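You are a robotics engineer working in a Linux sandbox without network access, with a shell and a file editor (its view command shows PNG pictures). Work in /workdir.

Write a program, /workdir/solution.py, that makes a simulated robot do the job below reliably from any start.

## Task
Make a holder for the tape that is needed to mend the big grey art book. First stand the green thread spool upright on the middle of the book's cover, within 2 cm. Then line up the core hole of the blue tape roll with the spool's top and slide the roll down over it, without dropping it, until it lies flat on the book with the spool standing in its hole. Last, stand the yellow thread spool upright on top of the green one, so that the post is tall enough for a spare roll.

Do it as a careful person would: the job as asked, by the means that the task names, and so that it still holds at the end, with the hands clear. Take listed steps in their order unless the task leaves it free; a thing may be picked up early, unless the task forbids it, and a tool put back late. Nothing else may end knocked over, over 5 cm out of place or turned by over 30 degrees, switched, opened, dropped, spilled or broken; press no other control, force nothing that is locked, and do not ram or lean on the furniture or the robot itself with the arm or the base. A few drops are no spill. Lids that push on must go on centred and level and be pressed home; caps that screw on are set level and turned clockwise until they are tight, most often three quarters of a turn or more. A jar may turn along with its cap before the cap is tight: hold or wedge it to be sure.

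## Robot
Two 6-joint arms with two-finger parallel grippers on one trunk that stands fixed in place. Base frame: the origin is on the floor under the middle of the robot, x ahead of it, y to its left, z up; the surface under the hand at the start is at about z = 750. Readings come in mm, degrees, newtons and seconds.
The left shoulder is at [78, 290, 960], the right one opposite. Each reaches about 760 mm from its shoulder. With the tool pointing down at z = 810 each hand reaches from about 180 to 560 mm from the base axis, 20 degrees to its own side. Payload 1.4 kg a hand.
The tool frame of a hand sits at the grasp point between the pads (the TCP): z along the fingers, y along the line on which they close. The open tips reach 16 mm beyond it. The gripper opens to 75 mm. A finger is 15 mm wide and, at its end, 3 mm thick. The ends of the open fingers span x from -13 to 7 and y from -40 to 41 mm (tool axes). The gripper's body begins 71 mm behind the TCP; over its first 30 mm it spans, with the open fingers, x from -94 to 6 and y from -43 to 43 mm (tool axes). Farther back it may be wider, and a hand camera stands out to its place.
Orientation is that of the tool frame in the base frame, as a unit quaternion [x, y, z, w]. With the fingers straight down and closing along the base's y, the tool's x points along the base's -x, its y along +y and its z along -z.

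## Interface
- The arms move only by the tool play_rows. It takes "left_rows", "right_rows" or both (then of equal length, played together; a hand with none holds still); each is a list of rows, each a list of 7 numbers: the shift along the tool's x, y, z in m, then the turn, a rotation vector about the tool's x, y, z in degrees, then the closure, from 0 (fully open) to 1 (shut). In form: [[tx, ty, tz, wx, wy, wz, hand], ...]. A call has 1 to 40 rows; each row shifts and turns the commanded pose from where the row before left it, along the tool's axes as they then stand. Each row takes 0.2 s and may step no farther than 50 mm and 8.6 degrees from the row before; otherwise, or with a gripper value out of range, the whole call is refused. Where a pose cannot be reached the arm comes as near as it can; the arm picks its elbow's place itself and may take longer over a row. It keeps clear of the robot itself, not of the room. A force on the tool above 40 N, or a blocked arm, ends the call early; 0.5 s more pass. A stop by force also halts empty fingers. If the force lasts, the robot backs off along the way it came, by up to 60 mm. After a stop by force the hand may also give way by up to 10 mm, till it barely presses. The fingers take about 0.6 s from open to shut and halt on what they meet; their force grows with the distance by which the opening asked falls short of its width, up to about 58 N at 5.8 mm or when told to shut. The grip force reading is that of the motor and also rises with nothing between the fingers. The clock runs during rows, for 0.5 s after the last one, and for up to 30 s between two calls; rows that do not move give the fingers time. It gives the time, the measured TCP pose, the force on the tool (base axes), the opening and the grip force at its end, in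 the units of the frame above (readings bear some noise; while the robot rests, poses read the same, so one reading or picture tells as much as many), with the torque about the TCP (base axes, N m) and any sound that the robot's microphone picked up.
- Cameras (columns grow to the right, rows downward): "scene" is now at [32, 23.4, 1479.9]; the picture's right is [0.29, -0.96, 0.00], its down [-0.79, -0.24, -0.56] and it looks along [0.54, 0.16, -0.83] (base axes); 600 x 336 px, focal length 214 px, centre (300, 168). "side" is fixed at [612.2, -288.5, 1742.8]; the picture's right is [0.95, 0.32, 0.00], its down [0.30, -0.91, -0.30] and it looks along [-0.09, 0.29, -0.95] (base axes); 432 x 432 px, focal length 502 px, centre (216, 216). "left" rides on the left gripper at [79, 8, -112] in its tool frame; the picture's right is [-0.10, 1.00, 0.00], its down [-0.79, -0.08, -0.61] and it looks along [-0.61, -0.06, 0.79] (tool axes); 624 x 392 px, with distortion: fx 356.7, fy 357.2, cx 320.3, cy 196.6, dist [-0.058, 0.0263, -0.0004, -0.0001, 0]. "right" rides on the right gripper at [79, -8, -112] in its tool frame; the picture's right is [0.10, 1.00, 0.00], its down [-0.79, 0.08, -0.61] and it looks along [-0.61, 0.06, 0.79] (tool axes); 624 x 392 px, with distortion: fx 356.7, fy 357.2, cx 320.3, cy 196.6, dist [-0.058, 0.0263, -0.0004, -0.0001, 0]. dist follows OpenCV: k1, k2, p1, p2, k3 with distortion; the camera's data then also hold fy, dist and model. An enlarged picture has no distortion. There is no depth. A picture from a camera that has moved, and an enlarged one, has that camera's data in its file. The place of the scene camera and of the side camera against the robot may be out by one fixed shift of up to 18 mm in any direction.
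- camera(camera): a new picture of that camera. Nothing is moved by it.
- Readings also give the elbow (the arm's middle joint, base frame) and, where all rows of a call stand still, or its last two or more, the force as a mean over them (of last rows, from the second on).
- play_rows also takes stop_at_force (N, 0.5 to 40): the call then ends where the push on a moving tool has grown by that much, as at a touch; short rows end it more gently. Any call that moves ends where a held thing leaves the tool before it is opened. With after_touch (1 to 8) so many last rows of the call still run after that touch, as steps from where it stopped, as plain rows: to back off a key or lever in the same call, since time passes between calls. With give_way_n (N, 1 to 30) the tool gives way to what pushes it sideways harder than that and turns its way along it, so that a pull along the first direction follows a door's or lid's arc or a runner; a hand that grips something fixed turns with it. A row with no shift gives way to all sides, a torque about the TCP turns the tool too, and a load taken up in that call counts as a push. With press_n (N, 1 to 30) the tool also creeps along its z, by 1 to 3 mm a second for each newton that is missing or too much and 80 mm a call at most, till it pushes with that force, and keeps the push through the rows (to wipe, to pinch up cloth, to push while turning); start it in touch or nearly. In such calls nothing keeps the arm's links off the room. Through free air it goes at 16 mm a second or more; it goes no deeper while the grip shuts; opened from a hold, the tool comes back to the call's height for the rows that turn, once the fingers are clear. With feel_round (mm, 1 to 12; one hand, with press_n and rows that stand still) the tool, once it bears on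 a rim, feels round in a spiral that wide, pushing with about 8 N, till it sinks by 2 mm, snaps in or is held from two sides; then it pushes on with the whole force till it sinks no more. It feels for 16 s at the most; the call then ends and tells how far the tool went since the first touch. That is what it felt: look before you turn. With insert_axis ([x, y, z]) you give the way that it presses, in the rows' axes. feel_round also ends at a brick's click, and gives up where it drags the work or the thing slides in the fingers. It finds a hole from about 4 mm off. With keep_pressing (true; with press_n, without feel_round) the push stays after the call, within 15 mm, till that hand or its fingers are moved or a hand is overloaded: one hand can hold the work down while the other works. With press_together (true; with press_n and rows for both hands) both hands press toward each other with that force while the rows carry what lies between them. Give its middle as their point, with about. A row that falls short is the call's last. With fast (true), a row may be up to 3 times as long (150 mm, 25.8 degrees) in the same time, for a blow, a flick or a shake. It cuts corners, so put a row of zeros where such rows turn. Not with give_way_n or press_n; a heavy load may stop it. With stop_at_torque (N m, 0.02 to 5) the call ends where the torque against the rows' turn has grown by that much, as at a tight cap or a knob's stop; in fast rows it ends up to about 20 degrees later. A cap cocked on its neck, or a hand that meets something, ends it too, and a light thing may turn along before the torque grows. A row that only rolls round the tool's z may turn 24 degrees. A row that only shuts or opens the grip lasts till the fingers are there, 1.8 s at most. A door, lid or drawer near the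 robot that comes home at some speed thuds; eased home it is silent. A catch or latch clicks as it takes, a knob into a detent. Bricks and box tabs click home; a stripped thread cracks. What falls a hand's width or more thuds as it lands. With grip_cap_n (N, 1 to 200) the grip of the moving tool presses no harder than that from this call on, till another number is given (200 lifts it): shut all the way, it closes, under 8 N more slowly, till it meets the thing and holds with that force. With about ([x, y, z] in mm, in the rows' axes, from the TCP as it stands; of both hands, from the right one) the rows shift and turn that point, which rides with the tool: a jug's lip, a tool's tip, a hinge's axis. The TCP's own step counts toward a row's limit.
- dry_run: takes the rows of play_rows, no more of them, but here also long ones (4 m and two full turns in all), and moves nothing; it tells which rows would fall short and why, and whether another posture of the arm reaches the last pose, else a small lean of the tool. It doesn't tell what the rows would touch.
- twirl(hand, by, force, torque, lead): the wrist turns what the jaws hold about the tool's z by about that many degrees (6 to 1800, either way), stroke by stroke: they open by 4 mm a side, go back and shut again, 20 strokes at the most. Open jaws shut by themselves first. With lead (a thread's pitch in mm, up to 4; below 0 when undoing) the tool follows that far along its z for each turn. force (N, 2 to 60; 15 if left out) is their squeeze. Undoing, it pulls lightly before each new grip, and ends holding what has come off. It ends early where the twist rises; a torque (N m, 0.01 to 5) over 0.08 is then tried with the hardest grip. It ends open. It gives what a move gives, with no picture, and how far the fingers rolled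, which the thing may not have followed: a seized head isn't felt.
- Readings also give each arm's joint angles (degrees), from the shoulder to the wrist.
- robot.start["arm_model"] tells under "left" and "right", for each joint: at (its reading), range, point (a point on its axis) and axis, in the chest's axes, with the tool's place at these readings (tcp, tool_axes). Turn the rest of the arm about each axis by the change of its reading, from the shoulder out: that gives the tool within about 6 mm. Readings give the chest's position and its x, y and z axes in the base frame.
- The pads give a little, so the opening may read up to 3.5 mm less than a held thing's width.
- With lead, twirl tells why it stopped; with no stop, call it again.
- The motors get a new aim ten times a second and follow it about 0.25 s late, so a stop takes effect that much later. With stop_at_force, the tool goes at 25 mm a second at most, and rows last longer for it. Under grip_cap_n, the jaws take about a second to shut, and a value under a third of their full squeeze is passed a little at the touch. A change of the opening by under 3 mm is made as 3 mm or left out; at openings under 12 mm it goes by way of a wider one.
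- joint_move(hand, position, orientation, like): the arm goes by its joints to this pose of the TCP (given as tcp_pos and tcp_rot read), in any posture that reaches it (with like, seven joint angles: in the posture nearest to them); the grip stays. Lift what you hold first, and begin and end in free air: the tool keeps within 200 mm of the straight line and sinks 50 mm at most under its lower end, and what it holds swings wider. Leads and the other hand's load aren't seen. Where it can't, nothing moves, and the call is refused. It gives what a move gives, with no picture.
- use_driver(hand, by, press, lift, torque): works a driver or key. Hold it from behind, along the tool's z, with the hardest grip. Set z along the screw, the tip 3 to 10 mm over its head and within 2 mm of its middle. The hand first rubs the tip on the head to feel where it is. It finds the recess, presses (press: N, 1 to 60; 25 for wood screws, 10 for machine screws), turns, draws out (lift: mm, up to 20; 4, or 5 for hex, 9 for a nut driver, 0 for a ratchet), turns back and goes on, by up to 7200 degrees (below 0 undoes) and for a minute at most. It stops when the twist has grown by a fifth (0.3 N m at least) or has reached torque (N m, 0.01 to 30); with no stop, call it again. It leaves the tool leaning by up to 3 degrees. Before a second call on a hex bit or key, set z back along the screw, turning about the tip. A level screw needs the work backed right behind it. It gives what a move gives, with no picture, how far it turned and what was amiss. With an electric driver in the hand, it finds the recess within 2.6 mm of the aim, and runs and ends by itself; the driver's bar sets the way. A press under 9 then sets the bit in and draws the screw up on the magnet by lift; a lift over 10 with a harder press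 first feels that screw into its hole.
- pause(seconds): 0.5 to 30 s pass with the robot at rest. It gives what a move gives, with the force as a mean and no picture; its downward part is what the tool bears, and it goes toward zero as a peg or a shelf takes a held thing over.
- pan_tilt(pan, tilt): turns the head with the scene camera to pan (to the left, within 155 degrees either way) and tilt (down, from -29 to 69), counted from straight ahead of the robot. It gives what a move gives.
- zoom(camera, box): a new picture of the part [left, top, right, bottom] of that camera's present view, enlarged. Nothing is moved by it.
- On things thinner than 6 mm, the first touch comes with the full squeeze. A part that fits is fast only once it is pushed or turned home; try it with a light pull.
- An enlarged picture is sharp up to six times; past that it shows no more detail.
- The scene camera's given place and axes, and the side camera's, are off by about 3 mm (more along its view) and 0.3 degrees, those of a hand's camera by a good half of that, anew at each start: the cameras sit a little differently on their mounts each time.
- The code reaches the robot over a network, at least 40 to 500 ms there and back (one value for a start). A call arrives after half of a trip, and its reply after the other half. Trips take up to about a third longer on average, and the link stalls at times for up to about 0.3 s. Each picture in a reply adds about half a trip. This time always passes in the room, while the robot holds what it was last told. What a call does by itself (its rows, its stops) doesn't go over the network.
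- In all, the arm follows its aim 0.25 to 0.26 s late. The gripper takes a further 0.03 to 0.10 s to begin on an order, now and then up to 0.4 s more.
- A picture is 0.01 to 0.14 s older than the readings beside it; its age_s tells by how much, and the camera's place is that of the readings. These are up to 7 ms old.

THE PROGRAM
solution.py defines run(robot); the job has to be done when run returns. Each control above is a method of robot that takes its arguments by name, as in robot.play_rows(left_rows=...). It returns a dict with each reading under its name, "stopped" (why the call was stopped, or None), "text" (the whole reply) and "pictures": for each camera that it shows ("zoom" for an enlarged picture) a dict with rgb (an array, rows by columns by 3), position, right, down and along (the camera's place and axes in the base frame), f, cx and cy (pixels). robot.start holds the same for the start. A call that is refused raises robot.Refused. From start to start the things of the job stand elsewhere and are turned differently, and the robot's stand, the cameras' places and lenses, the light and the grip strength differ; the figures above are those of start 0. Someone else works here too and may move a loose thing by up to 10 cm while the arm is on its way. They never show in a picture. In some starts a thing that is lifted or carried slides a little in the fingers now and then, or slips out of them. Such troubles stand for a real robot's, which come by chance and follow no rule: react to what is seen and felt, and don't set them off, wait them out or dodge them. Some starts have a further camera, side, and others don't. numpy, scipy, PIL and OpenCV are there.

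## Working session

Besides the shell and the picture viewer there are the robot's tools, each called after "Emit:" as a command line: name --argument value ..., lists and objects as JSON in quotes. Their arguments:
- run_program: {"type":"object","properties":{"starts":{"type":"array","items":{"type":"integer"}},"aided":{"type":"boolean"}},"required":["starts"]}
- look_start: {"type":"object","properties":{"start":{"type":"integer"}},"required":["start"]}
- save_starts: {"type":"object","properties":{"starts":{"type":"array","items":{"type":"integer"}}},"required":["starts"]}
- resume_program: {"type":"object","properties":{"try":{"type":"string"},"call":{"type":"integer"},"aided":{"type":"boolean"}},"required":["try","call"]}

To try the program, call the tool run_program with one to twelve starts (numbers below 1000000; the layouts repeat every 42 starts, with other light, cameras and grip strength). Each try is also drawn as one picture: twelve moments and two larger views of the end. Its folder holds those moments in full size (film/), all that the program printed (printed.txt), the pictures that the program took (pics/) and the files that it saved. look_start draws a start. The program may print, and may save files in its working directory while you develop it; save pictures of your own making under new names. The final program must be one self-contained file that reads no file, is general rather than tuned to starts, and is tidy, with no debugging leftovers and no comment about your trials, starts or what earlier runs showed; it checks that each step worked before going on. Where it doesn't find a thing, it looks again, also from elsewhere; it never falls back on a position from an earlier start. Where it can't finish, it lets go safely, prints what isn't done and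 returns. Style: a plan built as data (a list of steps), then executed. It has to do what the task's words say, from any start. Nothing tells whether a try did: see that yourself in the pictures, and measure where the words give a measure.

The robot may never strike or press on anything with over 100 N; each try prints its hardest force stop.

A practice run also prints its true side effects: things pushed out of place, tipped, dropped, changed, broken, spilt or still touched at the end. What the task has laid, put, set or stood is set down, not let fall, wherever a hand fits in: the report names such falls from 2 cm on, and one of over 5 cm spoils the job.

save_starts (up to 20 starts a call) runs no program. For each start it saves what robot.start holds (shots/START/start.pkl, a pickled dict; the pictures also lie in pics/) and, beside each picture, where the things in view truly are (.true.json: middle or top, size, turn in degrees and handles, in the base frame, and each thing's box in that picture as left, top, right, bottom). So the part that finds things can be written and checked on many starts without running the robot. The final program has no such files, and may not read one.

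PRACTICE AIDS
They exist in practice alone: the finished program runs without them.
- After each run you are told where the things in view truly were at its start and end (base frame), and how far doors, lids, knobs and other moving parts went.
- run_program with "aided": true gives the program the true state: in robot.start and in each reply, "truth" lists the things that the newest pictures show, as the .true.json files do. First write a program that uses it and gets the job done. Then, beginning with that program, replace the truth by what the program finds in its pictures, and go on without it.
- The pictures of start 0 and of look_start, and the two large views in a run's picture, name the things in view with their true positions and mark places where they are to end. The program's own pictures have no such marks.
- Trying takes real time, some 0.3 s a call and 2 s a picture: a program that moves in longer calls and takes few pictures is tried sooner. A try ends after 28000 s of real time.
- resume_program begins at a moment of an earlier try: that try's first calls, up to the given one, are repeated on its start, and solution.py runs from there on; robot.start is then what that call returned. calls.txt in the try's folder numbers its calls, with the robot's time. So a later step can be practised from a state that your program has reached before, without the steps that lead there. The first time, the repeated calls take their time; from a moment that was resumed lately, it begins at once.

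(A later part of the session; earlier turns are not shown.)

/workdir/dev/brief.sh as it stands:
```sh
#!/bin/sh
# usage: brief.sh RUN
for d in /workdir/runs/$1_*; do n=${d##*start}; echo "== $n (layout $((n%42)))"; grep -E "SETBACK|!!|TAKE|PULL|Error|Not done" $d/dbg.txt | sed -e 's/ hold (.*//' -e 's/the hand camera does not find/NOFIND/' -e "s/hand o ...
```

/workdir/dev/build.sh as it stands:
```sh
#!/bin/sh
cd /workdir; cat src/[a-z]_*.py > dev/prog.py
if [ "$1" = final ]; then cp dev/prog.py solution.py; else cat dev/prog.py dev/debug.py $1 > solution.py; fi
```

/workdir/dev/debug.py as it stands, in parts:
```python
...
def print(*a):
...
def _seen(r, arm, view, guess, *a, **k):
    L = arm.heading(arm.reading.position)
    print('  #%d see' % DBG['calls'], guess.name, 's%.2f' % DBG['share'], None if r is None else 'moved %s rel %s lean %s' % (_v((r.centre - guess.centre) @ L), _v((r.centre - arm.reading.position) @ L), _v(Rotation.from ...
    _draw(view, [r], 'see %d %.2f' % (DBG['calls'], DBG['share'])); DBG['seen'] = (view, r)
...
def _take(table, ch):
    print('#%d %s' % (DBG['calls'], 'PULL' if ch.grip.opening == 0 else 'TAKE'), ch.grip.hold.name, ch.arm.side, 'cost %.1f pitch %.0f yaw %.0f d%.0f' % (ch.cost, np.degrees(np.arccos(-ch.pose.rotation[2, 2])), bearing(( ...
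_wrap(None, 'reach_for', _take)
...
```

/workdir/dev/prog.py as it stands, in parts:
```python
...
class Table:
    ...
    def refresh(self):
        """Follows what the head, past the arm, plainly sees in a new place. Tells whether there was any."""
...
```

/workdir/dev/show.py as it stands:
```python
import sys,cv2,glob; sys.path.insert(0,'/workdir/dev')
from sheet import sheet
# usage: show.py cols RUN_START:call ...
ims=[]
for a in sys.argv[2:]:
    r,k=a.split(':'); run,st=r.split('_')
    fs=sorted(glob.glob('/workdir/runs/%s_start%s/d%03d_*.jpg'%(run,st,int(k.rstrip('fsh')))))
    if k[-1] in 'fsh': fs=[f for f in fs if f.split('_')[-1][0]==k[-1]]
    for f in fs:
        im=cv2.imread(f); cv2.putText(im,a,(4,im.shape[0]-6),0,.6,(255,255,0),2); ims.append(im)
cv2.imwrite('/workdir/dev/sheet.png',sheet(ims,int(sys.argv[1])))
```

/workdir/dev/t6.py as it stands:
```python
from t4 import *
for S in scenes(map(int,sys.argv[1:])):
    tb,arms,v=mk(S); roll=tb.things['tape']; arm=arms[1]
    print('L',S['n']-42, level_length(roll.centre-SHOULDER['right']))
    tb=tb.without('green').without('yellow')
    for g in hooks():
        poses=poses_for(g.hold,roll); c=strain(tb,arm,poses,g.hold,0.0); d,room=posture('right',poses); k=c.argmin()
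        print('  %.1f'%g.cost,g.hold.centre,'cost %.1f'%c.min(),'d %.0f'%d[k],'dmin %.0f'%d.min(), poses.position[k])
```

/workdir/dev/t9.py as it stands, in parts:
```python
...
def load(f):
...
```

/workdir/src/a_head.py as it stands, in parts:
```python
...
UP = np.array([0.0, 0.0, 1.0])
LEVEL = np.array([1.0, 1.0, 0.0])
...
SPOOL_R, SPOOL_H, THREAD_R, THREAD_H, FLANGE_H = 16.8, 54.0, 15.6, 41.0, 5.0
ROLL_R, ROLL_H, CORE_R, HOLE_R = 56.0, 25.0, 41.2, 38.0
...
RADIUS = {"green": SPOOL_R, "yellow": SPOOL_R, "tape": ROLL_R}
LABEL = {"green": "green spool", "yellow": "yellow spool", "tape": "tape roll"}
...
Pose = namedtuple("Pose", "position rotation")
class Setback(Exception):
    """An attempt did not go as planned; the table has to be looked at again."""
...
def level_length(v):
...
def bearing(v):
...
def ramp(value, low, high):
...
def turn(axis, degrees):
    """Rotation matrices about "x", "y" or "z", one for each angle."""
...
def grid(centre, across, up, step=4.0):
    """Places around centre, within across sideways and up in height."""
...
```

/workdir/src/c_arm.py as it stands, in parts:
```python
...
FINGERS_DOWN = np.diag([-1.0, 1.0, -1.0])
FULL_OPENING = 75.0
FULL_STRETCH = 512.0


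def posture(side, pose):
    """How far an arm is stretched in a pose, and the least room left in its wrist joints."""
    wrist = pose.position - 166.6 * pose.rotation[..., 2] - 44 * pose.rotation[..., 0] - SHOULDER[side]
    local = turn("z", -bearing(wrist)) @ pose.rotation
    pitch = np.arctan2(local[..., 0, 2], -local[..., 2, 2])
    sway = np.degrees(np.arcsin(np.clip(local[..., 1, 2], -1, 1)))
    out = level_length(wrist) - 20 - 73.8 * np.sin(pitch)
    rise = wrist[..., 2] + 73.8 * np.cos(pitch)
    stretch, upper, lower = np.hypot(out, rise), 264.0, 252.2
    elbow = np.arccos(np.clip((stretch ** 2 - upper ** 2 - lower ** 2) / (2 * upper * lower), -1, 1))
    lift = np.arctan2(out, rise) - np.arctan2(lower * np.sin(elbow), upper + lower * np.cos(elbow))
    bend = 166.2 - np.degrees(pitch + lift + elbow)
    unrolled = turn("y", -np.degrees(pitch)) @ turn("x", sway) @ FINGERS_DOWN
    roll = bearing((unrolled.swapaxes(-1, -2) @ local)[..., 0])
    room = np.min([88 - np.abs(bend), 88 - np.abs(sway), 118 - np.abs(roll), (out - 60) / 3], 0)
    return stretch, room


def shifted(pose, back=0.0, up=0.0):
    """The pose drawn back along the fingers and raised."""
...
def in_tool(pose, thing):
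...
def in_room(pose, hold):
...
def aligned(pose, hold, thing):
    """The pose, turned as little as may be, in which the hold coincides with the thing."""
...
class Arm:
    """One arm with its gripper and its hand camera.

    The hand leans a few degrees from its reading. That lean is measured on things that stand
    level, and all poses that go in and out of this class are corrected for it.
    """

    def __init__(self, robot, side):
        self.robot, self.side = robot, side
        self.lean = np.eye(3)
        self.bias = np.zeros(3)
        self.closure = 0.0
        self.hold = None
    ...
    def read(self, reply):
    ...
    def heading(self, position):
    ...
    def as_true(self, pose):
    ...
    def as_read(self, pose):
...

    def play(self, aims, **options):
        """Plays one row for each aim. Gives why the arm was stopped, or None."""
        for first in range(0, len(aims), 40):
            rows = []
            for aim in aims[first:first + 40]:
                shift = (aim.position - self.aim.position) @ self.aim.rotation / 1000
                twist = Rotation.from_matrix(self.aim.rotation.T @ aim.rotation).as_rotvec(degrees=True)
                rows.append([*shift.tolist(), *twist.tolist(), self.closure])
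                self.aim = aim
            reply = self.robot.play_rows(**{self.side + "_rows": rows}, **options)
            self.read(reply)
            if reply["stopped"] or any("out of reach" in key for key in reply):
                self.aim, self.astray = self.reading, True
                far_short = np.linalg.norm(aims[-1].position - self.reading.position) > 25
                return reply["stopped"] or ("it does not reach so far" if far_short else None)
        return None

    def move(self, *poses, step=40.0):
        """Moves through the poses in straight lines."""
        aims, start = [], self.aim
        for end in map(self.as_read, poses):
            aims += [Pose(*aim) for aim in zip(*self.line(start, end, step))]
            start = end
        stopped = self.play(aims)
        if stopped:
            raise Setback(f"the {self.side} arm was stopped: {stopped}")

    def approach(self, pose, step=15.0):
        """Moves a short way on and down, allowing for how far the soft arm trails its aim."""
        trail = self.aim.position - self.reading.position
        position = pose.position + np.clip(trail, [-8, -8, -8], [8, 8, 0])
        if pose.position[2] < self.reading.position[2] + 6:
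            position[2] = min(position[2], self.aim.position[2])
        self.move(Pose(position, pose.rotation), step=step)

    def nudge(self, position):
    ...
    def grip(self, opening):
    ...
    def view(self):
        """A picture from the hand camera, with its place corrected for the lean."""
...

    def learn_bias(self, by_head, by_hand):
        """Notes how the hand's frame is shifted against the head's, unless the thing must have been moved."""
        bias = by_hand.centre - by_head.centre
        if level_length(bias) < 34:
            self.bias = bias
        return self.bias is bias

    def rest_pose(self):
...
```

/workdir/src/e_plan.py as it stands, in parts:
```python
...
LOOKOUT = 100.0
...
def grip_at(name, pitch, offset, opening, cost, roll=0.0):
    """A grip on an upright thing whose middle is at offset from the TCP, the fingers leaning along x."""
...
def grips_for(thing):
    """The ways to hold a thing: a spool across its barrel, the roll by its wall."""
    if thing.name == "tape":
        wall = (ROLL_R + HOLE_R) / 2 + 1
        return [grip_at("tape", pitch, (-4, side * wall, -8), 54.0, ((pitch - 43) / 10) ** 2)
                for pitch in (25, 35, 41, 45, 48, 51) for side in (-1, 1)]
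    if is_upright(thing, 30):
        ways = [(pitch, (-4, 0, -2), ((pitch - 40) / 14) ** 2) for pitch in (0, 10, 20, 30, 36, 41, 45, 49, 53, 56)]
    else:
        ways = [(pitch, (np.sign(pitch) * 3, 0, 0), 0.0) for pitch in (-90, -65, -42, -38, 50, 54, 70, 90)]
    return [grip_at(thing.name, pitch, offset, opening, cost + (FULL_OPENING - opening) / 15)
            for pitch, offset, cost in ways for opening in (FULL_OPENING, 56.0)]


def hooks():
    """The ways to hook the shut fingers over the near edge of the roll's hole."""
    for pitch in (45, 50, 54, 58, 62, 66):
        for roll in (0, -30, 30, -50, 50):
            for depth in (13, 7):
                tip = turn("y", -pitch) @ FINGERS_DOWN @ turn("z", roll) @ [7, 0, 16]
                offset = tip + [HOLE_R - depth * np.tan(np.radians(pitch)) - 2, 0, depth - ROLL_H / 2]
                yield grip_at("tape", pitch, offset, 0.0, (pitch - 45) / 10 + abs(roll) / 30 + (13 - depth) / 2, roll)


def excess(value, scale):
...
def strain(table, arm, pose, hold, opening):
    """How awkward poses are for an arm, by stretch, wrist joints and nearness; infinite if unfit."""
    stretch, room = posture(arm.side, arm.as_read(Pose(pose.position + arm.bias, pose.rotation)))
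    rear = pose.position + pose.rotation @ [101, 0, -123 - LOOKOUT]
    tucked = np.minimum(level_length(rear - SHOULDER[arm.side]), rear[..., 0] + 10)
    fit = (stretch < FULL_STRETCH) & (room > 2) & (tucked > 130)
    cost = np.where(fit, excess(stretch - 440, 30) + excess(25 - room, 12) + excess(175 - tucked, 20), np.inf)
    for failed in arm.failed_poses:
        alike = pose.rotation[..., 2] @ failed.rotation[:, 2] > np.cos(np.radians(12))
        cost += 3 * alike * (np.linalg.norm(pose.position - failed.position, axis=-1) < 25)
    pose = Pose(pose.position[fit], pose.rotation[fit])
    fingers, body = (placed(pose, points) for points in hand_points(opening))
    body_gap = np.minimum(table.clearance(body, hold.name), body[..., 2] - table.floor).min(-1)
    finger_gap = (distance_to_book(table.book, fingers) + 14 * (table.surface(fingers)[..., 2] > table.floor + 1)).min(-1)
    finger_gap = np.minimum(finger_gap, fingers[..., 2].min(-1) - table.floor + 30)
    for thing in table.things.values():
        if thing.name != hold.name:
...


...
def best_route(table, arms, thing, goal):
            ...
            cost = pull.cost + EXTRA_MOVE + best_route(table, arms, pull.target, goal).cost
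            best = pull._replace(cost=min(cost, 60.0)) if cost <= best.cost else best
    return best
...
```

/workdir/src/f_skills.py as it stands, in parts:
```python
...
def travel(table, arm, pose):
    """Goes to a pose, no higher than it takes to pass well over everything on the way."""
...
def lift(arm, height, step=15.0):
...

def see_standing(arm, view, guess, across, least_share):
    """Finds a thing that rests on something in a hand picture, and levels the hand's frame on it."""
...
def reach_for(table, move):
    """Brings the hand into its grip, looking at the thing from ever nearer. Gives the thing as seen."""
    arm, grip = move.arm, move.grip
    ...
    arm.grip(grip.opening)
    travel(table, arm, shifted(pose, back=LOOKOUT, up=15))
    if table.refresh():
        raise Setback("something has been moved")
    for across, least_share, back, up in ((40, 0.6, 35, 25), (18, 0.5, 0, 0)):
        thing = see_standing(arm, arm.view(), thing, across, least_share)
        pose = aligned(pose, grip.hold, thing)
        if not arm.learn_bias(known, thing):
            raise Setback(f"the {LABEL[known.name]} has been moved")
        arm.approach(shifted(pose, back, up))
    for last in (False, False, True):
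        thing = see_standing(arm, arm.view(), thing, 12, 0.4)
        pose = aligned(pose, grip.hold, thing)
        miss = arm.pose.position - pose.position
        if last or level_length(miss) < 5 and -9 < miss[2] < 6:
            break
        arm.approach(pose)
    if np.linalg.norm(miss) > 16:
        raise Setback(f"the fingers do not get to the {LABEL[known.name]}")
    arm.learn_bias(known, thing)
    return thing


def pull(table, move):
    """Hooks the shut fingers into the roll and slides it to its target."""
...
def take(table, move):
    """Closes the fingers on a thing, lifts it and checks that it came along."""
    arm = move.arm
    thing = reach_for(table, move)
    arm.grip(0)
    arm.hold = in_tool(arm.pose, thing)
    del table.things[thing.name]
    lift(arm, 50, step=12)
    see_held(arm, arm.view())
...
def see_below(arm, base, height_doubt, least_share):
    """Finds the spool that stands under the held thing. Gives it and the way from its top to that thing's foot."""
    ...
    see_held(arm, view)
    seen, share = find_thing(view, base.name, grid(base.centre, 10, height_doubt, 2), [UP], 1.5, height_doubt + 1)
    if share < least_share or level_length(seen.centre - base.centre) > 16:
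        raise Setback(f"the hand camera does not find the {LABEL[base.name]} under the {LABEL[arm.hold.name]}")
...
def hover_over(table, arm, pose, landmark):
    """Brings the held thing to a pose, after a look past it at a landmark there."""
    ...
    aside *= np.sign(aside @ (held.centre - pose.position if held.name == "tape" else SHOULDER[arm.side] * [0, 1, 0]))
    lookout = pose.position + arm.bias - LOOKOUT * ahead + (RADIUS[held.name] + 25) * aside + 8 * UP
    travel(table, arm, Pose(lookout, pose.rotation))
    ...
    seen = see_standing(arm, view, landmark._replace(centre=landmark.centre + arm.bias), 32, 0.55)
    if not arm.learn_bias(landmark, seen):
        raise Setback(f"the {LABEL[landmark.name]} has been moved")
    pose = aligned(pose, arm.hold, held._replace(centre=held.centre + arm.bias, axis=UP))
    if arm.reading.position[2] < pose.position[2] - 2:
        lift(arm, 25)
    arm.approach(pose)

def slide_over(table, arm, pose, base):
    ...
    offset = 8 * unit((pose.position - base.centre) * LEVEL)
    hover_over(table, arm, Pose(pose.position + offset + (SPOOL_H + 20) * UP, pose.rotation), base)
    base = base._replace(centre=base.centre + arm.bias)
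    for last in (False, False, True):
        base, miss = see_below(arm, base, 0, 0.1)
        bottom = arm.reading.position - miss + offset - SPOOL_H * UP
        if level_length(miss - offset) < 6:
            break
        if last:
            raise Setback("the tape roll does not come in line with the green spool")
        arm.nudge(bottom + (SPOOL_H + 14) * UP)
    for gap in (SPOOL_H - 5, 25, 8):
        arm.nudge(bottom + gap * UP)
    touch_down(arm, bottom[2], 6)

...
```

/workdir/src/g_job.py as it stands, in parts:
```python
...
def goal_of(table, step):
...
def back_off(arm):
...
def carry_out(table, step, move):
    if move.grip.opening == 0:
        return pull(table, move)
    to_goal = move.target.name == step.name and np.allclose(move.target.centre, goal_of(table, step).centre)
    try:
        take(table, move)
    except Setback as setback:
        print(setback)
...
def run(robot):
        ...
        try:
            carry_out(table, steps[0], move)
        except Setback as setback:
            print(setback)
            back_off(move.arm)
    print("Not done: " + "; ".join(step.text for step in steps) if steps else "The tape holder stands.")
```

View /workdir/runs/023_start148/film.png

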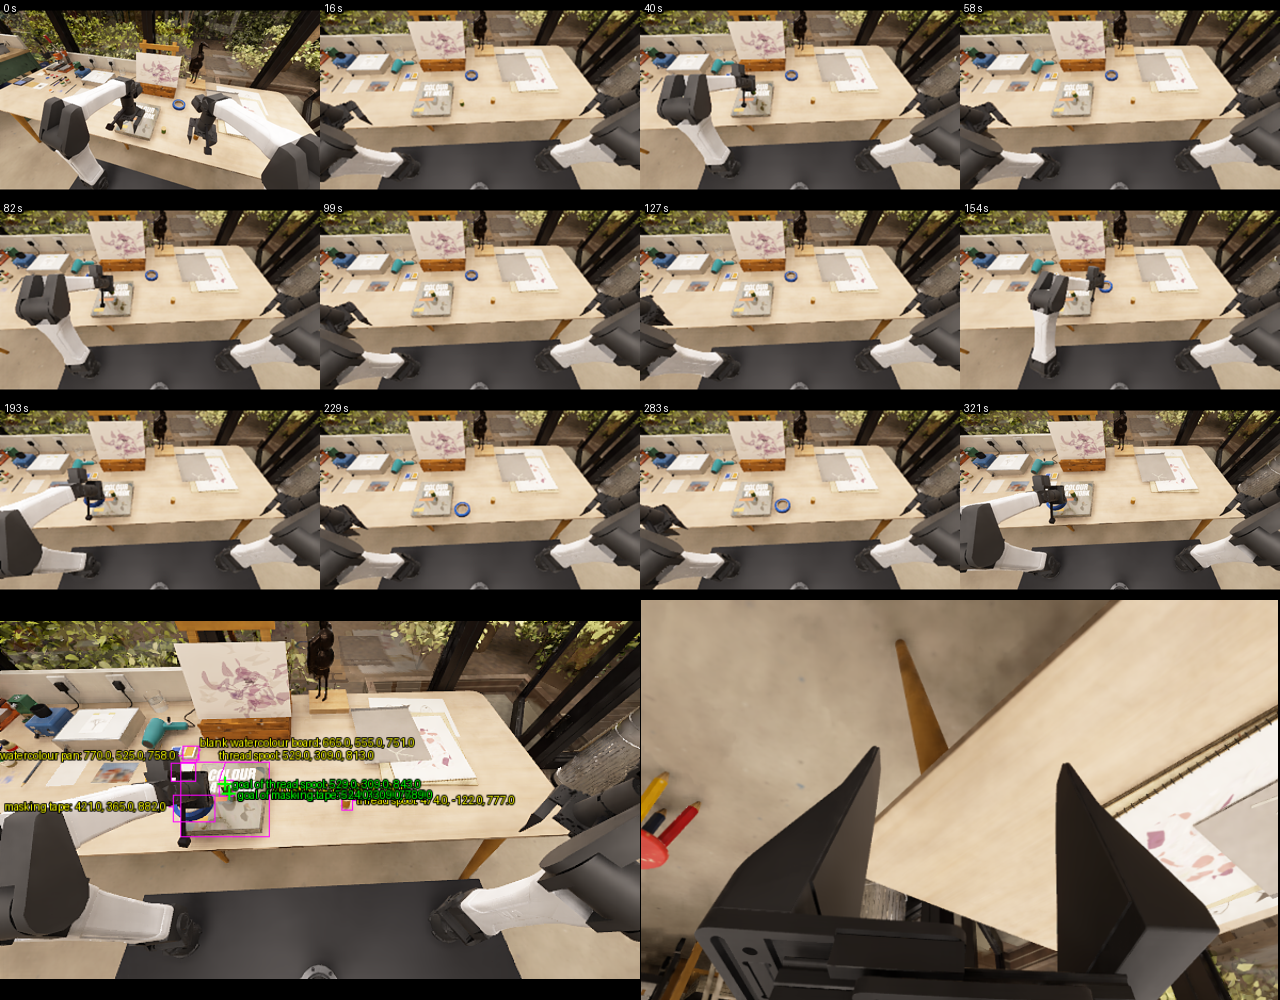

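```bash
cd /workdir && for k in 092 094 097 113 115 118; do python3 -c "
import json;d=json.load(open('runs/023_start148/pics/${k}_left.json'));print({k:d[k] for k in d if k in('position','along','age_s')})"; done; cd dev; python3 t6.py 81 | awk 'NR==1 || NR%2==1' | cut -c1-120 | head -32
```

```text
{'position': [531.1, 127.0, 860.2], 'along': [0.9055, -0.3983, 0.1461], 'age_s': 0.046}
{'position': [573.9, 102.0, 829.6], 'along': [0.9031, -0.3983, 0.1602], 'age_s': 0.018}
{'position': [627.9, 75.5, 832.7], 'along': [0.8676, -0.3796, 0.321], 'age_s': 0.033}
{'position': [514.0, 119.0, 869.0], 'along': [0.9069, -0.3934, 0.1511], 'age_s': 0.036}
{'position': [560.9, 103.3, 829.2], 'along': [0.9073, -0.3902, 0.1568], 'age_s': 0.046}
{'position': [588.2, 94.3, 787.7], 'along': [0.9075, -0.3888, 0.1588], 'age_s': 0.041}
L 39 774.1958314821899
  3.0 [-9.6  0.  40.4] cost inf d 581 dmin 581 [ 794.1 -214.7  784.3]
  4.0 [-7.4 -8.3 40.4] cost inf d 579 dmin 574 [ 796.5 -229.7  783.6]
  4.0 [-7.4  8.3 40.4] cost inf d 595 dmin 573 [ 796.5 -199.7  783.6]
  4.7 [ -3.7 -12.7  40.4] cost inf d 593 dmin 562 [ 801.5 -239.7  782.5]
  4.7 [-3.7 12.7 40.4] cost inf d 624 dmin 562 [ 801.5 -189.7  782.5]
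  3.5 [-6.6  0.  40.7] cost inf d 564 dmin 563 [ 794.  -214.7  783.7]
  4.5 [-4.7 -6.8 40.7] cost inf d 563 dmin 557 [ 796.5 -229.7  783. ]
  4.5 [-4.7  6.8 40.7] cost inf d 581 dmin 556 [ 796.5 -199.7  783. ]
  5.2 [ -1.7 -10.4  40.7] cost inf d 580 dmin 546 [ 801.6 -239.6  781.8]
  5.2 [-1.7 10.4 40.7] cost inf d 615 dmin 547 [ 801.6 -189.8  781.8]
  3.9 [-4.   0.  40.6] cost inf d 551 dmin 551 [ 794.3 -214.7  783.1]
  4.9 [-2.6 -5.5 40.6] cost inf d 552 dmin 545 [ 796.7 -229.6  782.3]
  4.9 [-2.6  5.5 40.6] cost inf d 570 dmin 544 [ 796.7 -199.9  782.3]
  5.6 [-0.1 -8.5 40.6] cost inf d 571 dmin 535 [ 801.8 -239.4  781.1]
  5.6 [-0.1  8.5 40.6] cost inf d 608 dmin 536 [ 801.8 -190.1  781.1]
  4.3 [-1.5  0.  39.9] cost inf d 540 dmin 539 [ 794.8 -214.7  782.4]
  5.3 [-0.3 -4.2 39.9] cost inf d 542 dmin 534 [ 797.3 -229.3  781.7]
  5.3 [-0.3  4.2 39.9] cost inf d 561 dmin 534 [ 797.3 -200.2  781.6]
  6.0 [ 1.6 -6.5 39.9] cost inf d 563 dmin 526 [ 802.2 -238.8  780.3]
  6.0 [ 1.6  6.5 39.9] cost inf d 601 dmin 526 [ 802.2 -190.6  780.3]
  4.7 [ 1.1  0.  38.7] cost inf d 531 dmin 530 [ 795.8 -214.7  781.7]
  5.7 [ 1.9 -2.9 38.7] cost inf d 533 dmin 525 [ 798.2 -228.7  780.9]
  5.7 [ 1.9  2.9 38.7] cost inf d 553 dmin 525 [ 798.2 -200.7  780.9]
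  6.4 [ 3.2 -4.5 38.7] cost inf d 556 dmin 518 [ 803.  -238.   779.5]
  6.4 [ 3.2  4.5 38.7] cost inf d 595 dmin 518 [ 803.  -191.5  779.5]
  5.1 [ 3.8  0.  36.8] cost inf d 523 dmin 522 [ 797.4 -214.7  780.9]
  6.1 [ 4.2 -1.6 36.8] cost inf d 526 dmin 519 [ 799.6 -227.9  780.1]
  6.1 [ 4.2  1.6 36.8] cost inf d 546 dmin 518 [ 799.6 -201.5  780.1]
  6.8 [ 4.9 -2.5 36.8] cost inf d 550 dmin 512 [ 804.1 -236.6  778.7]
  6.8 [ 4.9  2.5 36.8] cost inf d 589 dmin 513 [ 804.1 -192.8  778.6]
```

```bash
cd /workdir && cat > dev/ed.py <<'E'
def sub(path, old, new, n=1):
    path = '/workdir/' + path
    s = open(path).read()
    assert s.count(old) >= 1, (path, old)
    open(path, 'w').write(s.replace(old, new, n))
E
cd dev && python3 - <<'E'
from ed import sub
sub('src/c_arm.py', "FULL_STRETCH = 512.0\n", "FULL_STRETCH = 507.0\n\nPosture = namedtuple(\"Posture\", \"stretch droop room\")\n")
sub('src/c_arm.py', '"""How far an arm is stretched in a pose, and the least room left in its wrist joints."""',
    '"""How far an arm is stretched in a pose, its upper arm\'s angle from upright and the least room left in its joints."""')
sub('src/c_arm.py', "    lift = np.arctan2(out, rise)", "    droop = np.arctan2(out, rise)")
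sub('src/c_arm.py', "np.degrees(pitch + lift + elbow)", "np.degrees(pitch + droop + elbow)")
sub('src/c_arm.py', "    return stretch, room\n", "    return Posture(stretch, np.degrees(droop), room)\n")
sub('src/c_arm.py', '''    The hand leans a few degrees from its reading. That lean is measured on things that stand
    level, and all poses that go in and out of this class are corrected for it.''',
'''    The hand is turned by a few degrees against its reading. That lean is measured on the things
    that it sees, and all poses that go in and out of this class are corrected for it.''')
sub('src/c_arm.py', '''    def play(self, aims, **options):
        """Plays one row for each aim. Gives why the arm was stopped, or None."""''', '''    def within_reach(self, pose):
        """The read pose, drawn toward the shoulder as far as it takes to keep the elbow bent."""
        beyond = max(posture(self.side, pose).stretch - FULL_STRETCH, 0)
        return Pose(pose.position - beyond * self.heading(pose.position)[:, 0], pose.rotation)

    def play(self, aims):
        """Plays one row for each aim. Gives why the arm was stopped, or None."""''')
sub('src/c_arm.py', '"_rows": rows}, **options)', '"_rows": rows})')
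sub('src/c_arm.py', """        for end in map(self.as_read, poses):
""", """        for pose in poses:
            end = self.within_reach(self.as_read(pose))
""")
sub('src/c_arm.py', '''        """Moves a short way on and down, allowing for how far the soft arm trails its aim."""
        trail = self.aim.position - self.reading.position
        position = pose.position + np.clip(trail, [-8, -8, -8], [8, 8, 0])
        if pose.position[2] < self.reading.position[2] + 6:
            position[2] = min(position[2], self.aim.position[2])
        self.move(Pose(position, pose.rotation), step=step)
''', '''        """Moves a short way, allowing for how far the soft arm trails its aim.

        The arm sags while its shoulder rises, so in that case it comes from above and nearer.
        """
        trail = self.aim.position - self.reading.position
        position = pose.position + np.clip(trail, [-8, -8, -8], [8, 8, 0])
        if posture(self.side, self.as_read(pose)).droop < posture(self.side, self.reading).droop - 0.4:
            nearer = pose.position + self.heading(position) @ [-9, 0, 28]
            self.move(shifted(self.as_true(self.aim), up=26), Pose(nearer, pose.rotation), step=step)
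            position = pose.position + self.heading(position) @ [2, 0, -2]
        position[2] = min(position[2], self.aim.position[2] + max(pose.position[2] - self.reading.position[2], 0))
        self.move(Pose(position, pose.rotation), step=step)
''')
sub('src/c_arm.py', '''    def learn_bias(self''', '''    def learn_yaw(self, first, second):
        """Turns the hand's frame so that two sightings of one thing agree; each is the hand's and the thing's place."""
        way = (second[0] - first[0]) * LEVEL
        seeming = (way - second[1] + first[1]) * LEVEL
        error = np.clip((bearing(way) - bearing(seeming) + 180) % 360 - 180, -7, 7)
        self.lean = turn("z", error * ramp(level_length(way), 20, 90)) @ self.lean

    def learn_bias(self''')

sub('src/e_plan.py', """    stretch, room = posture(""", """    stretch, _, room = posture(""")
sub('src/e_plan.py', """    fit = (stretch < FULL_STRETCH) & (room > 2) & (tucked > 130)
    cost = np.where(fit, excess(stretch - 440, 30) + excess(25 - room, 12) + excess(175 - tucked, 20), np.inf)
""", """    fit = (stretch < FULL_STRETCH + 10) & (room > 2) & (tucked > 130)
    cost = excess(stretch - 440, 30) + excess(stretch - 492, 6) + excess(25 - room, 12) + excess(175 - tucked, 20)
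    cost[~fit] = np.inf
""")
sub('src/e_plan.py', """        ways = [(pitch, (-4, 0, -2), ((pitch - 40) / 14) ** 2) for pitch in (0, 10, 20, 30, 36, 41, 45, 49, 53, 56)]
""", """        ways = [(pitch, (-4, 0, -2), ((pitch - 40) / 14) ** 2) for pitch in (0, 10, 20, 30, 36, 41, 45, 49, 53, 56)]
        ways += [(pitch, (0, 0, -12), 6.0) for pitch in (56, 59, 62)]
""")
sub('src/e_plan.py', '''    """The ways to hook the shut fingers over the near edge of the roll's hole."""
    for pitch in (45, 50, 54, 58, 62, 66):
        for roll in (0, -30, 30, -50, 50):
            for depth in (13, 7):
                tip = turn("y", -pitch) @ FINGERS_DOWN @ turn("z", roll) @ [7, 0, 16]
                offset = tip + [HOLE_R - depth * np.tan(np.radians(pitch)) - 2, 0, depth - ROLL_H / 2]
                yield grip_at("tape", pitch, offset, 0.0, (pitch - 45) / 10 + abs(roll) / 30 + (13 - depth) / 2, roll)
''', '''    """The ways to drag the roll with shut fingers: hooked over the near edge of its hole, or bearing on that edge."""
    for pitch in (45, 50, 54, 58, 62, 66):
        for roll in (0, -30, 30, -50, 50):
            tip = turn("y", -pitch) @ FINGERS_DOWN @ turn("z", roll) @ [7, 0, 16]
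            for depth, cost in ((13, 0), (7, 3), (-1, 8)):
                offset = tip + [HOLE_R - depth * np.tan(np.radians(pitch)) - 2, 0, depth - ROLL_H / 2]
                yield grip_at("tape", pitch, offset, 0.0, cost + (pitch - 45) / 10 + abs(roll) / 30, roll)
''')
sub('src/e_plan.py', "min(cost, 60.0)", "min(cost, 80.0)")

sub('src/f_skills.py', """    travel(table, arm, shifted(pose, back=LOOKOUT, up=15))
    if table.refresh():
        raise Setback("something has been moved")
    for across, least_share, back, up in ((40, 0.6, 35, 25), (18, 0.5, 0, 0)):
        thing = see_standing(arm, arm.view(), thing, across, least_share)
        pose = aligned(pose, grip.hold, thing)
        if not arm.learn_bias(known, thing):
            raise Setback(f"the {LABEL[known.name]} has been moved")
        arm.approach(shifted(pose, back, up))
    for last in (False, False, True):
        thing = see_standing(arm, arm.view(), thing, 12, 0.4)
        pose = aligned(pose, grip.hold, thing)
        miss = arm.pose.position - pose.position
        if last or level_length(miss) < 5 and -9 < miss[2] < 6:
            break
        arm.approach(pose)
    if np.linalg.norm(miss) > 16:
        raise Setback(f"the fingers do not get to the {LABEL[known.name]}")
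    arm.learn_bias(known, thing)
    return thing
""", """    travel(table, arm, Pose(shifted(pose, LOOKOUT, 15).position, pose.rotation @ turn("y", 8)))
    check_unmoved(table)
    sightings = []
    for across, least_share, back, up in ((40, 0.6, 35, 25), (18, 0.5, 0, 0)):
        thing = see_standing(arm, arm.view(), thing, across, least_share)
        sightings.append((arm.reading.position, thing.centre))
        pose = aligned(pose, grip.hold, thing)
        arm.learn_bias(known, thing)
        arm.approach(shifted(pose, back, up))
    for last in (False, False, True):
        thing = see_standing(arm, arm.view(), thing, 12, 0.4)
        pose = aligned(pose, grip.hold, thing)
        miss = arm.pose.position - pose.position
        if last or level_length(miss) < 5 and -9 < miss[2] < 6:
            break
        arm.approach(pose)
    if np.linalg.norm(miss) > 16:
        raise Setback(f"the fingers do not get to the {LABEL[known.name]}")
    hold = in_tool(arm.pose, thing)
    arm.learn_yaw(sightings[0], (arm.reading.position, thing.centre))
    arm.learn_bias(known, in_room(arm.pose, hold))
    return hold
""")
sub('src/f_skills.py', "from ever nearer. Gives the thing as seen.", "from ever nearer. Gives the thing in tool axes.")
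sub('src/f_skills.py', """    thing = reach_for(table, move)
    arm.grip(0)
    arm.hold = in_tool(arm.pose, thing)
    del table.things[thing.name]
""", """    hold = reach_for(table, move)
    arm.grip(0)
    arm.hold = hold
    del table.things[hold.name]
""")
sub('src/f_skills.py', """    if table.refresh():
        raise Setback("something has been moved")
""", "    check_unmoved(table)\n", 9)
sub('src/f_skills.py', "def see_standing(", '''def check_unmoved(table):
    if table.refresh():
        raise Setback("something has been moved")


def see_standing(''')
sub('src/f_skills.py', """    if not arm.learn_bias(landmark, seen):
        raise Setback(f"the {LABEL[landmark.name]} has been moved")
""", "    arm.learn_bias(landmark, seen)\n")
sub('src/c_arm.py', '''        """Notes how the hand's frame is shifted against the head's, unless the thing must have been moved."""
        bias = by_hand.centre - by_head.centre
        if level_length(bias) < 34:
            self.bias = bias
        return self.bias is bias
''', '''        """Notes how the hand's frame is shifted against the head's, from a thing that both have seen."""
        bias = by_hand.centre - by_head.centre
        if level_length(bias) > 38:
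            raise Setback(f"the {LABEL[by_head.name]} has been moved")
        self.bias = bias
''')
sub('src/f_skills.py', "(RADIUS[held.name] + 25) * aside", "(RADIUS[held.name] + 42) * aside")
sub('src/f_skills.py', """    hover_over(table, arm, Pose(pose.position + offset + (SPOOL_H + 20) * UP, pose.rotation), base)
    base = base._replace(centre=base.centre + arm.bias)
    for last in (False, False, True):
        base, miss = see_below(arm, base, 0, 0.1)
        bottom = arm.reading.position - miss + offset - SPOOL_H * UP
        if level_length(miss - offset) < 6:
            break
        if last:
            raise Setback("the tape roll does not come in line with the green spool")
        arm.nudge(bottom + (SPOOL_H + 14) * UP)
    for gap in (SPOOL_H - 5, 25, 8):
        arm.nudge(bottom + gap * UP)
""", """    short = arm.heading(pose.position) @ [-10, 0, SPOOL_H + 22]
    hover_over(table, arm, Pose(pose.position + offset + short, pose.rotation), base)
    _, miss = see_below(arm, base._replace(centre=base.centre + arm.bias), 0, 0.1)
    bottom = arm.reading.position - miss + offset - SPOOL_H * UP
    for gap in (SPOOL_H + 12, SPOOL_H - 5, 25, 8):
        arm.nudge(bottom + gap * UP)
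        if gap > SPOOL_H and level_length(arm.reading.position - bottom) > 9:
            raise Setback("the tape roll does not come in line with the green spool")
""")
sub('src/f_skills.py', "grid(base.centre, 10, height_doubt, 2)", "grid(base.centre, 12, height_doubt, 2)")
sub('src/f_skills.py', "level_length(seen.centre - base.centre) > 16", "level_length(seen.centre - base.centre) > 18")

sub('src/g_job.py', '''    if move.grip.opening == 0:
        return pull(table, move)
    to_goal = move.target.name == step.name and np.allclose(move.target.centre, goal_of(table, step).centre)
    try:
        take(table, move)
''', '''    to_goal = move.target.name == step.name and np.allclose(move.target.centre, goal_of(table, step).centre)
    try:
        (take if move.grip.opening else pull)(table, move)
''')
sub('src/g_job.py', '''        try:
            carry_out(table, steps[0], move)
        except Setback as setback:
            print(setback)
            back_off(move.arm)
''', '''        carry_out(table, steps[0], move)
''')
sub('dev/debug.py', "as_rotvec(degrees=True)[:2])))", "as_rotvec(degrees=True))))")
sub('dev/debug.py', "posture(ch.arm.side, ch.pose)[0])", "posture(ch.arm.side, ch.arm.as_read(Pose(ch.pose.position + ch.arm.bias, ch.pose.rotation)))[0])")
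E
cd /workdir && sh dev/build.sh && sed -i 's/d,room=posture/d,_,room=posture/' dev/t6.py && cd dev && python3 t4.py 81 63 43 44 49 64 55 59 77
```

```text
39 | gL c5 p53 d472 | tHR c40 p66 d495> tR c17 p45 d451> tL c11 p51 d501 | yR c10 p41 d345> yL c5 p56 d450 4s
21 | gR c17 p59 d494> gL c0 p41 d368 | tHR c13 p50 d485> tR c6 p45 d449> tL c1 p41 d371 | yL c0 p45 d440 5s
1 | gL c2 p53 d462 | tHR c14 p50 d491> tR c6 p45 d452> tL c2 p45 d353 | yR c5 p41 d309> yL c1 p49 d297 4s
2 | gL c1 p49 d455 | tR c14 p51 d501> tL c2 p41 d399 | yR c4 p41 d439> yL c0 p49 d296 3s
7 | gL c3 p53 d485 | tHR c15 p50 d494> tR c6 p45 d455> tL c1 p41 d435 | yR c4 p41 d403> yL c0 p45 d311 3s
22 | gL c0 p41 d322 | tHL c20 p62 d498> tL c2 p45 d450 | yL c0 p45 d448 1s
13 | gL c9 p56 d447 | yR c0 p45 d439> tHR c26 p58 d493> tR c14 p45 d446> tL c9 p51 d295 | yL c8 p56 d312 8s
17 | gR c21 p53 d477> gL c10 p56 d312 | tR c19 p48 d486> tL c12 p51 d361 | yL c12 p59 d468 10s
35 | gR c6 p53 d218 | tHR c25 p58 d497> tR c8 p51 d427 | yR c7 p56 d305 5s
```

```bash
cd /workdir/dev && python3 - <<'E'
from ed import sub
sub('src/f_skills.py', """    if arm.reading.position[2] < pose.position[2] - 2:
        lift(arm, 25)
""", "")
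E
cd /workdir && sh dev/build.sh
```

```text
(no output)
```

Emit:
run_program --starts '[165,147,148,129,139,128]'

```text
start 165: the program ran to its end; ended at 151 s after 118 calls; force stops 0; side effects: none; picture: runs/024_start165/film.png
truly, at the start (base frame, mm): thread spool middle [491.0, -183.0, 777.0], turned -93.0 degrees; art book middle [652.0, 31.0, 768.0], turned 93.0 degrees; masking tape middle [818.0, -219.0, 762.0], turned -166.0 degrees; thread spool middle [531.0, -313.0, 777.0], turned -165.0 degrees
truly, at the end (base frame, mm): thread spool middle [653.0, 23.0, 813.0], turned -64.0 degrees; art book middle [652.0, 31.0, 768.0], turned 93.0 degrees; masking tape middle [649.0, 28.0, 798.0], turned -115.0 degrees; thread spool middle [652.0, 21.0, 867.0], turned -142.0 degrees
truly, parts that move: table easel drawer slides from 0 (shut) to 150 (open) mm: 0 at the start, 0 to 0 on the way, 0 at the end
The tape holder stands.

start 147: the program ran to its end; ended at 252 s after 206 calls; force stops 0; side effects: none; picture: runs/024_start147/film.png
truly, at the start (base frame, mm): thread spool middle [702.0, -23.0, 777.0], turned 158.0 degrees; art book middle [630.0, 181.0, 768.0], turned 0.0 degrees; masking tape middle [745.0, -192.0, 762.0], turned -150.0 degrees; thread spool middle [494.0, -114.0, 777.0], turned -92.0 degrees
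truly, at the end (base frame, mm): thread spool middle [630.0, 174.0, 813.0], turned -149.0 degrees; art book middle [630.0, 181.0, 768.0], turned 0.0 degrees; masking tape middle [634.0, 166.0, 798.0], turned -111.0 degrees; thread spool middle [627.0, 172.0, 867.0], turned -43.0 degrees
truly, parts that move: table easel drawer slides from 0 (shut) to 150 (open) mm: 0 at the start, 0 to 0 on the way, 0 at the end
The tape holder stands.

start 148: the program ran to its end; ended at 237 s after 154 calls; force stops 0; side effects: none; picture: runs/024_start148/film.png
truly, at the start (base frame, mm): thread spool middle [463.0, 104.0, 777.0], turned 30.0 degrees; art book middle [524.0, 309.0, 768.0], turned -90.0 degrees; masking tape middle [754.0, 33.0, 762.0], turned -173.0 degrees; thread spool middle [474.0, -122.0, 777.0], turned -154.0 degrees
truly, at the end (base frame, mm): thread spool middle [529.0, 309.0, 813.0], turned 55.0 degrees; art book middle [524.0, 309.0, 768.0], turned -90.0 degrees; masking tape middle [529.0, 319.0, 798.0], turned -145.0 degrees; thread spool middle [526.0, 309.0, 867.0], turned -104.0 degrees
truly, parts that move: table easel drawer slides from 0 (shut) to 150 (open) mm: 0 at the start, 0 to 0 on the way, 0 at the end
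The tape holder stands.

start 129: the program ran to its end; ended at 273 s after 185 calls; force stops 0; side effects: none; picture: runs/024_start129/film.png
truly, at the start (base frame, mm): thread spool middle [497.0, 13.0, 777.0], turned -31.0 degrees; art book middle [661.0, 191.0, 768.0], turned 92.0 degrees; masking tape middle [728.0, -123.0, 762.0], turned 33.0 degrees; thread spool middle [507.0, -93.0, 777.0], turned 72.0 degrees
truly, at the end (base frame, mm): thread spool middle [667.0, 197.0, 813.0], turned -72.0 degrees; art book middle [661.0, 191.0, 768.0], turned 92.0 degrees; masking tape middle [665.0, 189.0, 798.0], turned 55.0 degrees; thread spool middle [663.0, 198.0, 867.0], turned 101.0 degrees
truly, parts that move: table easel drawer slides from 0 (shut) to 150 (open) mm: 0 at the start, 0 to 0 on the way, 0 at the end
The tape holder stands.

start 139: the program ran to its end; ended at 263 s after 177 calls; force stops 0; side effects: none; picture: runs/024_start139/film.png
truly, at the start (base frame, mm): thread spool middle [487.0, -151.0, 777.0], turned -9.0 degrees; art book middle [681.0, 64.0, 768.0], turned 174.0 degrees; masking tape middle [777.0, -254.0, 762.0], turned 10.0 degrees; thread spool middle [639.0, -249.0, 777.0], turned 166.0 degrees
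truly, at the end (base frame, mm): thread spool middle [674.0, 59.0, 813.0], turned 19.0 degrees; art book middle [681.0, 64.0, 768.0], turned 174.0 degrees; masking tape middle [673.0, 49.0, 798.0], turned 32.0 degrees; thread spool middle [670.0, 59.0, 867.0], turned -148.0 degrees
truly, parts that move: table easel drawer slides from 0 (shut) to 150 (open) mm: 0 at the start, 0 to 0 on the way, 0 at the end; paint dryer power switch turns from 0 (shut) to 50 (open) degrees: -0 at the start, -0 to -0 on the way, -0 at the end
The tape holder stands.

start 128: the program ran to its end; ended at 230 s after 193 calls; force stops 0; side effects: none; picture: runs/024_start128/film.png
truly, at the start (base frame, mm): thread spool middle [486.0, -164.0, 777.0], turned -5.0 degrees; art book middle [636.0, 123.0, 768.0], turned -98.0 degrees; masking tape middle [742.0, -184.0, 762.0], turned 175.0 degrees; thread spool middle [641.0, -247.0, 777.0], turned -141.0 degrees
truly, at the end (base frame, mm): thread spool middle [636.0, 119.0, 813.0], turned 6.0 degrees; art book middle [636.0, 123.0, 768.0], turned -98.0 degrees; masking tape middle [639.0, 127.0, 798.0], turned -112.0 degrees; thread spool middle [634.0, 120.0, 867.0], turned -86.0 degrees
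truly, parts that move: table easel drawer slides from 0 (shut) to 150 (open) mm: 0 at the start, 0 to 0 on the way, 0 at the end; paint dryer power switch turns from 0 (shut) to 50 (open) degrees: -0 at the start, -0 to -0 on the way, -0 at the end
The tape holder stands.
```

```bash
cd /workdir; sh dev/brief.sh 024
```

```text
== 128 (layout 2)
#9 TAKE green left cost 1.3 pitch 50 yaw -3 d467
#16 SETBACK NOFIND the green spool where it was
#23 TAKE green left cost 1.9 pitch 50 yaw 1 d476
#51 PULL tape right cost 17.1 pitch 54 yaw -65 d478
#73 TAKE tape right cost 6.1 pitch 48 yaw 4 d449
#101 TAKE tape left cost 1.4 pitch 41 yaw -9 d413
#133 TAKE yellow right cost 4.6 pitch 41 yaw -5 d444
#161 TAKE yellow left cost 0.6 pitch 50 yaw 3 d309
== 129 (layout 3)
#9 TAKE green left cost 2.2 pitch 50 yaw 63 d453
#40 PULL tape right cost 20.6 pitch 54 yaw -5 d485
#45 SETBACK NOFIND the tape roll where it was
#52 PULL tape right cost 21.1 pitch 54 yaw 51 d470
#69 TAKE tape right cost 12.6 pitch 48 yaw 13 d462
#99 TAKE tape left cost 3.8 pitch 48 yaw -25 d450
#109 SETBACK NOFIND the tape roll where it was
#116 TAKE tape left cost 3.9 pitch 48 yaw -5 d447
#150 TAKE yellow left cost 1.3 pitch 54 yaw 1 d423
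== 139 (layout 13)
#9 TAKE green left cost 7.5 pitch 54 yaw -3 d454
#36 TAKE yellow right cost 0.3 pitch 45 yaw -4 d436
#65 PULL tape right cost 20.2 pitch 54 yaw -37 d488
#82 TAKE tape right cost 9.9 pitch 45 yaw 13 d440
#111 TAKE tape left cost 4.9 pitch 48 yaw 1 d267
#146 TAKE yellow left cost 5.9 pitch 53 yaw -3 d310
== 147 (layout 21)
#9 TAKE green right cost 19.7 pitch 60 yaw -4 d500
#38 TAKE green left cost 0.1 pitch 42 yaw -2 d354
#68 TAKE yellow right cost 0.2 pitch 42 yaw -4 d325
#96 PULL tape right cost 14.1 pitch 50 yaw 0 d491
#113 TAKE tape right cost 6.6 pitch 45 yaw -15 d449
#141 TAKE tape left cost 1.8 pitch 45 yaw -10 d451
#175 TAKE yellow left cost 0.3 pitch 46 yaw -2 d350
== 148 (layout 22)
#9 TAKE green left cost 0.0 pitch 42 yaw 5 d316
#42 TAKE green left cost 0.0 pitch 42 yaw 0 d311
#71 PULL tape left cost 13.5 pitch 58 yaw 43 d494
#88 TAKE tape left cost 1.2 pitch 41 yaw 8 d443
#121 TAKE yellow left cost 0.0 pitch 41 yaw 5 d437
== 165 (layout 39)
#9 TAKE green left cost 2.2 pitch 54 yaw -2 d454
#38 PULL tape right cost 27.0 pitch 62 yaw -36 d486
#55 TAKE tape right cost 6.8 pitch 51 yaw -2 d438
#88 TAKE yellow right cost 6.9 pitch 56 yaw 11 d269
```

```bash
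cd /workdir && python3 dev/show.py 2 024_128:16f 024_128:14 024_129:45f 024_129:109f; sed -n '/#99 TAKE/,/#116 TAKE/p' runs/024_start129/dbg.txt | cut -c1-150;  sed -n '/#38 PULL/,/#55 TAKE/p' runs/024_start165/dbg.txt | cut -c1-150
```

```text
#99 TAKE tape left cost 3.8 pitch 48 yaw -25 d450 hold (8.6 48.0 2.4)
   #100 l n2 at (199.5 518.5 999.0) lag (-1.5 -0.4 -1.0) d381 F (0.1 -0.1 0.7) w54.3/0 
   #101 l n20 at (511.7 32.7 930.7) lag (-4.2 4.6 0.7) d456 F (-9.8 -0.5 -2.0) w54.3/0 
   #102 l n5 at (515.8 27.7 856.5) lag (1.8 2.4 8.1) d428 F (1.5 -0.3 1.6) w54.3/0 
  book sides (0.4 0.7 0.5 0.5)
  #104 find green s0.00 {'standing_only': True} None
  #104 refresh False
  #105 see tape s0.96 moved (-1.0 -7.5 -3.2) rel (82.5 -2.0 -100.6) lean (-0.7 -1.1 0.7)
   #106 l n5 at (534.6 -19.1 811.9) lag (1.8 5.2 7.6) d423 F (4.3 1.5 -0.1) w54.3/0 
  #107 see tape s0.99 moved (0.8 0.6 -0.5) rel (41.5 31.3 -56.5) lean (-0.9 -1.2 0.7)
   #108 l n4 at (541.2 -44.2 761.9) lag (-2.7 1.5 6.0) d443 F (-6.9 0.2 2.7) w54.3/0 
#109 SETBACK the hand camera does not find the tape roll where it was
   #110 l n3 at (538.7 -42.0 784.3) lag (-6.0 1.8 -11.6) d445 F (0.6 0.0 -2.5) w54.3/0 
   #111 l n26 at (199.2 519.6 1000.7) lag (-0.8 0.5 0.7) d377 F (-5.2 1.3 -3.4) w54.3/0 
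#116 SURVEY book (671.9 188.6 793.6 92.1) green (4.8 6.4 26.8) yellow (-155.4 -284.9 -9.0) tape (-78.7 -208.0 -23.8)
#116 TAKE tape left cost 3.9 pitch 48 yaw -5 d447 hold (8.6 48.0 2.4)
#38 PULL tape right cost 27.0 pitch 62 yaw -36 d486 hold (3.2 4.5 55.8)
   #39 r n2 at (198.2 -517.4 1001.1) lag (-3.2 -0.1 1.1) d374 F (-3.2 0.2 -1.8) w0.0/45 
   #40 r n22 at (669.6 -218.7 930.5) lag (-4.2 -1.3 0.5) d430 F (-8.4 -0.1 0.2) w0.0/44 
   #41 r n5 at (675.8 -217.6 854.0) lag (2.1 -1.0 8.5) d414 F (2.2 -1.4 2.8) w0.0/44 
  book sides (1.0 1.0 0.8 1.0)
  #42 refresh False
  #43 see tape s0.99 moved (8.2 -7.2 17.4) rel (143.9 -19.3 -77.8) lean (0.7 3.8 -0.0)
   #44 r n5 at (736.2 -223.2 838.3) lag (-1.9 -0.7 3.7) d452 F (-7.0 -0.1 2.8) w0.0/44 
  #45 see tape s1.00 moved (-2.3 1.7 3.6) rel (82.5 -2.3 -58.6) lean (0.4 3.9 -0.0)
   #46 r n4 at (770.9 -221.2 810.2) lag (0.5 -0.6 9.2) d485 F (-10.2 1.3 2.5) w0.0/44 
  #47 see tape s0.75 moved (0.2 -0.8 0.8) rel (48.0 -1.0 -29.7) lean (0.4 3.8 -0.0)
   #48 r n15 at (626.6 -221.6 801.8) lag (3.1 -1.6 0.8) d340 F (4.9 -1.3 -2.6) w0.0/44 
   #49 r n5 at (621.2 -222.1 862.1) lag (-2.3 -1.3 -8.9) d340 F (0.9 0.6 -3.7) w0.0/44 
   #50 r n23 at (199.7 -518.9 998.4) lag (-1.1 0.3 -1.6) d363 F (-0.1 -0.2 0.3) w0.0/44 
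#55 SURVEY book (645.3 41.1 782.3 92.4) green (2.5 -9.0 26.9) yellow (-120.9 -347.4 -9.0) tape (27.9 -255.3 -23.6)
#55 TAKE tape right cost 6.8 pitch 51 yaw -2 d438 hold (8.7 -48.0 1.9)
```

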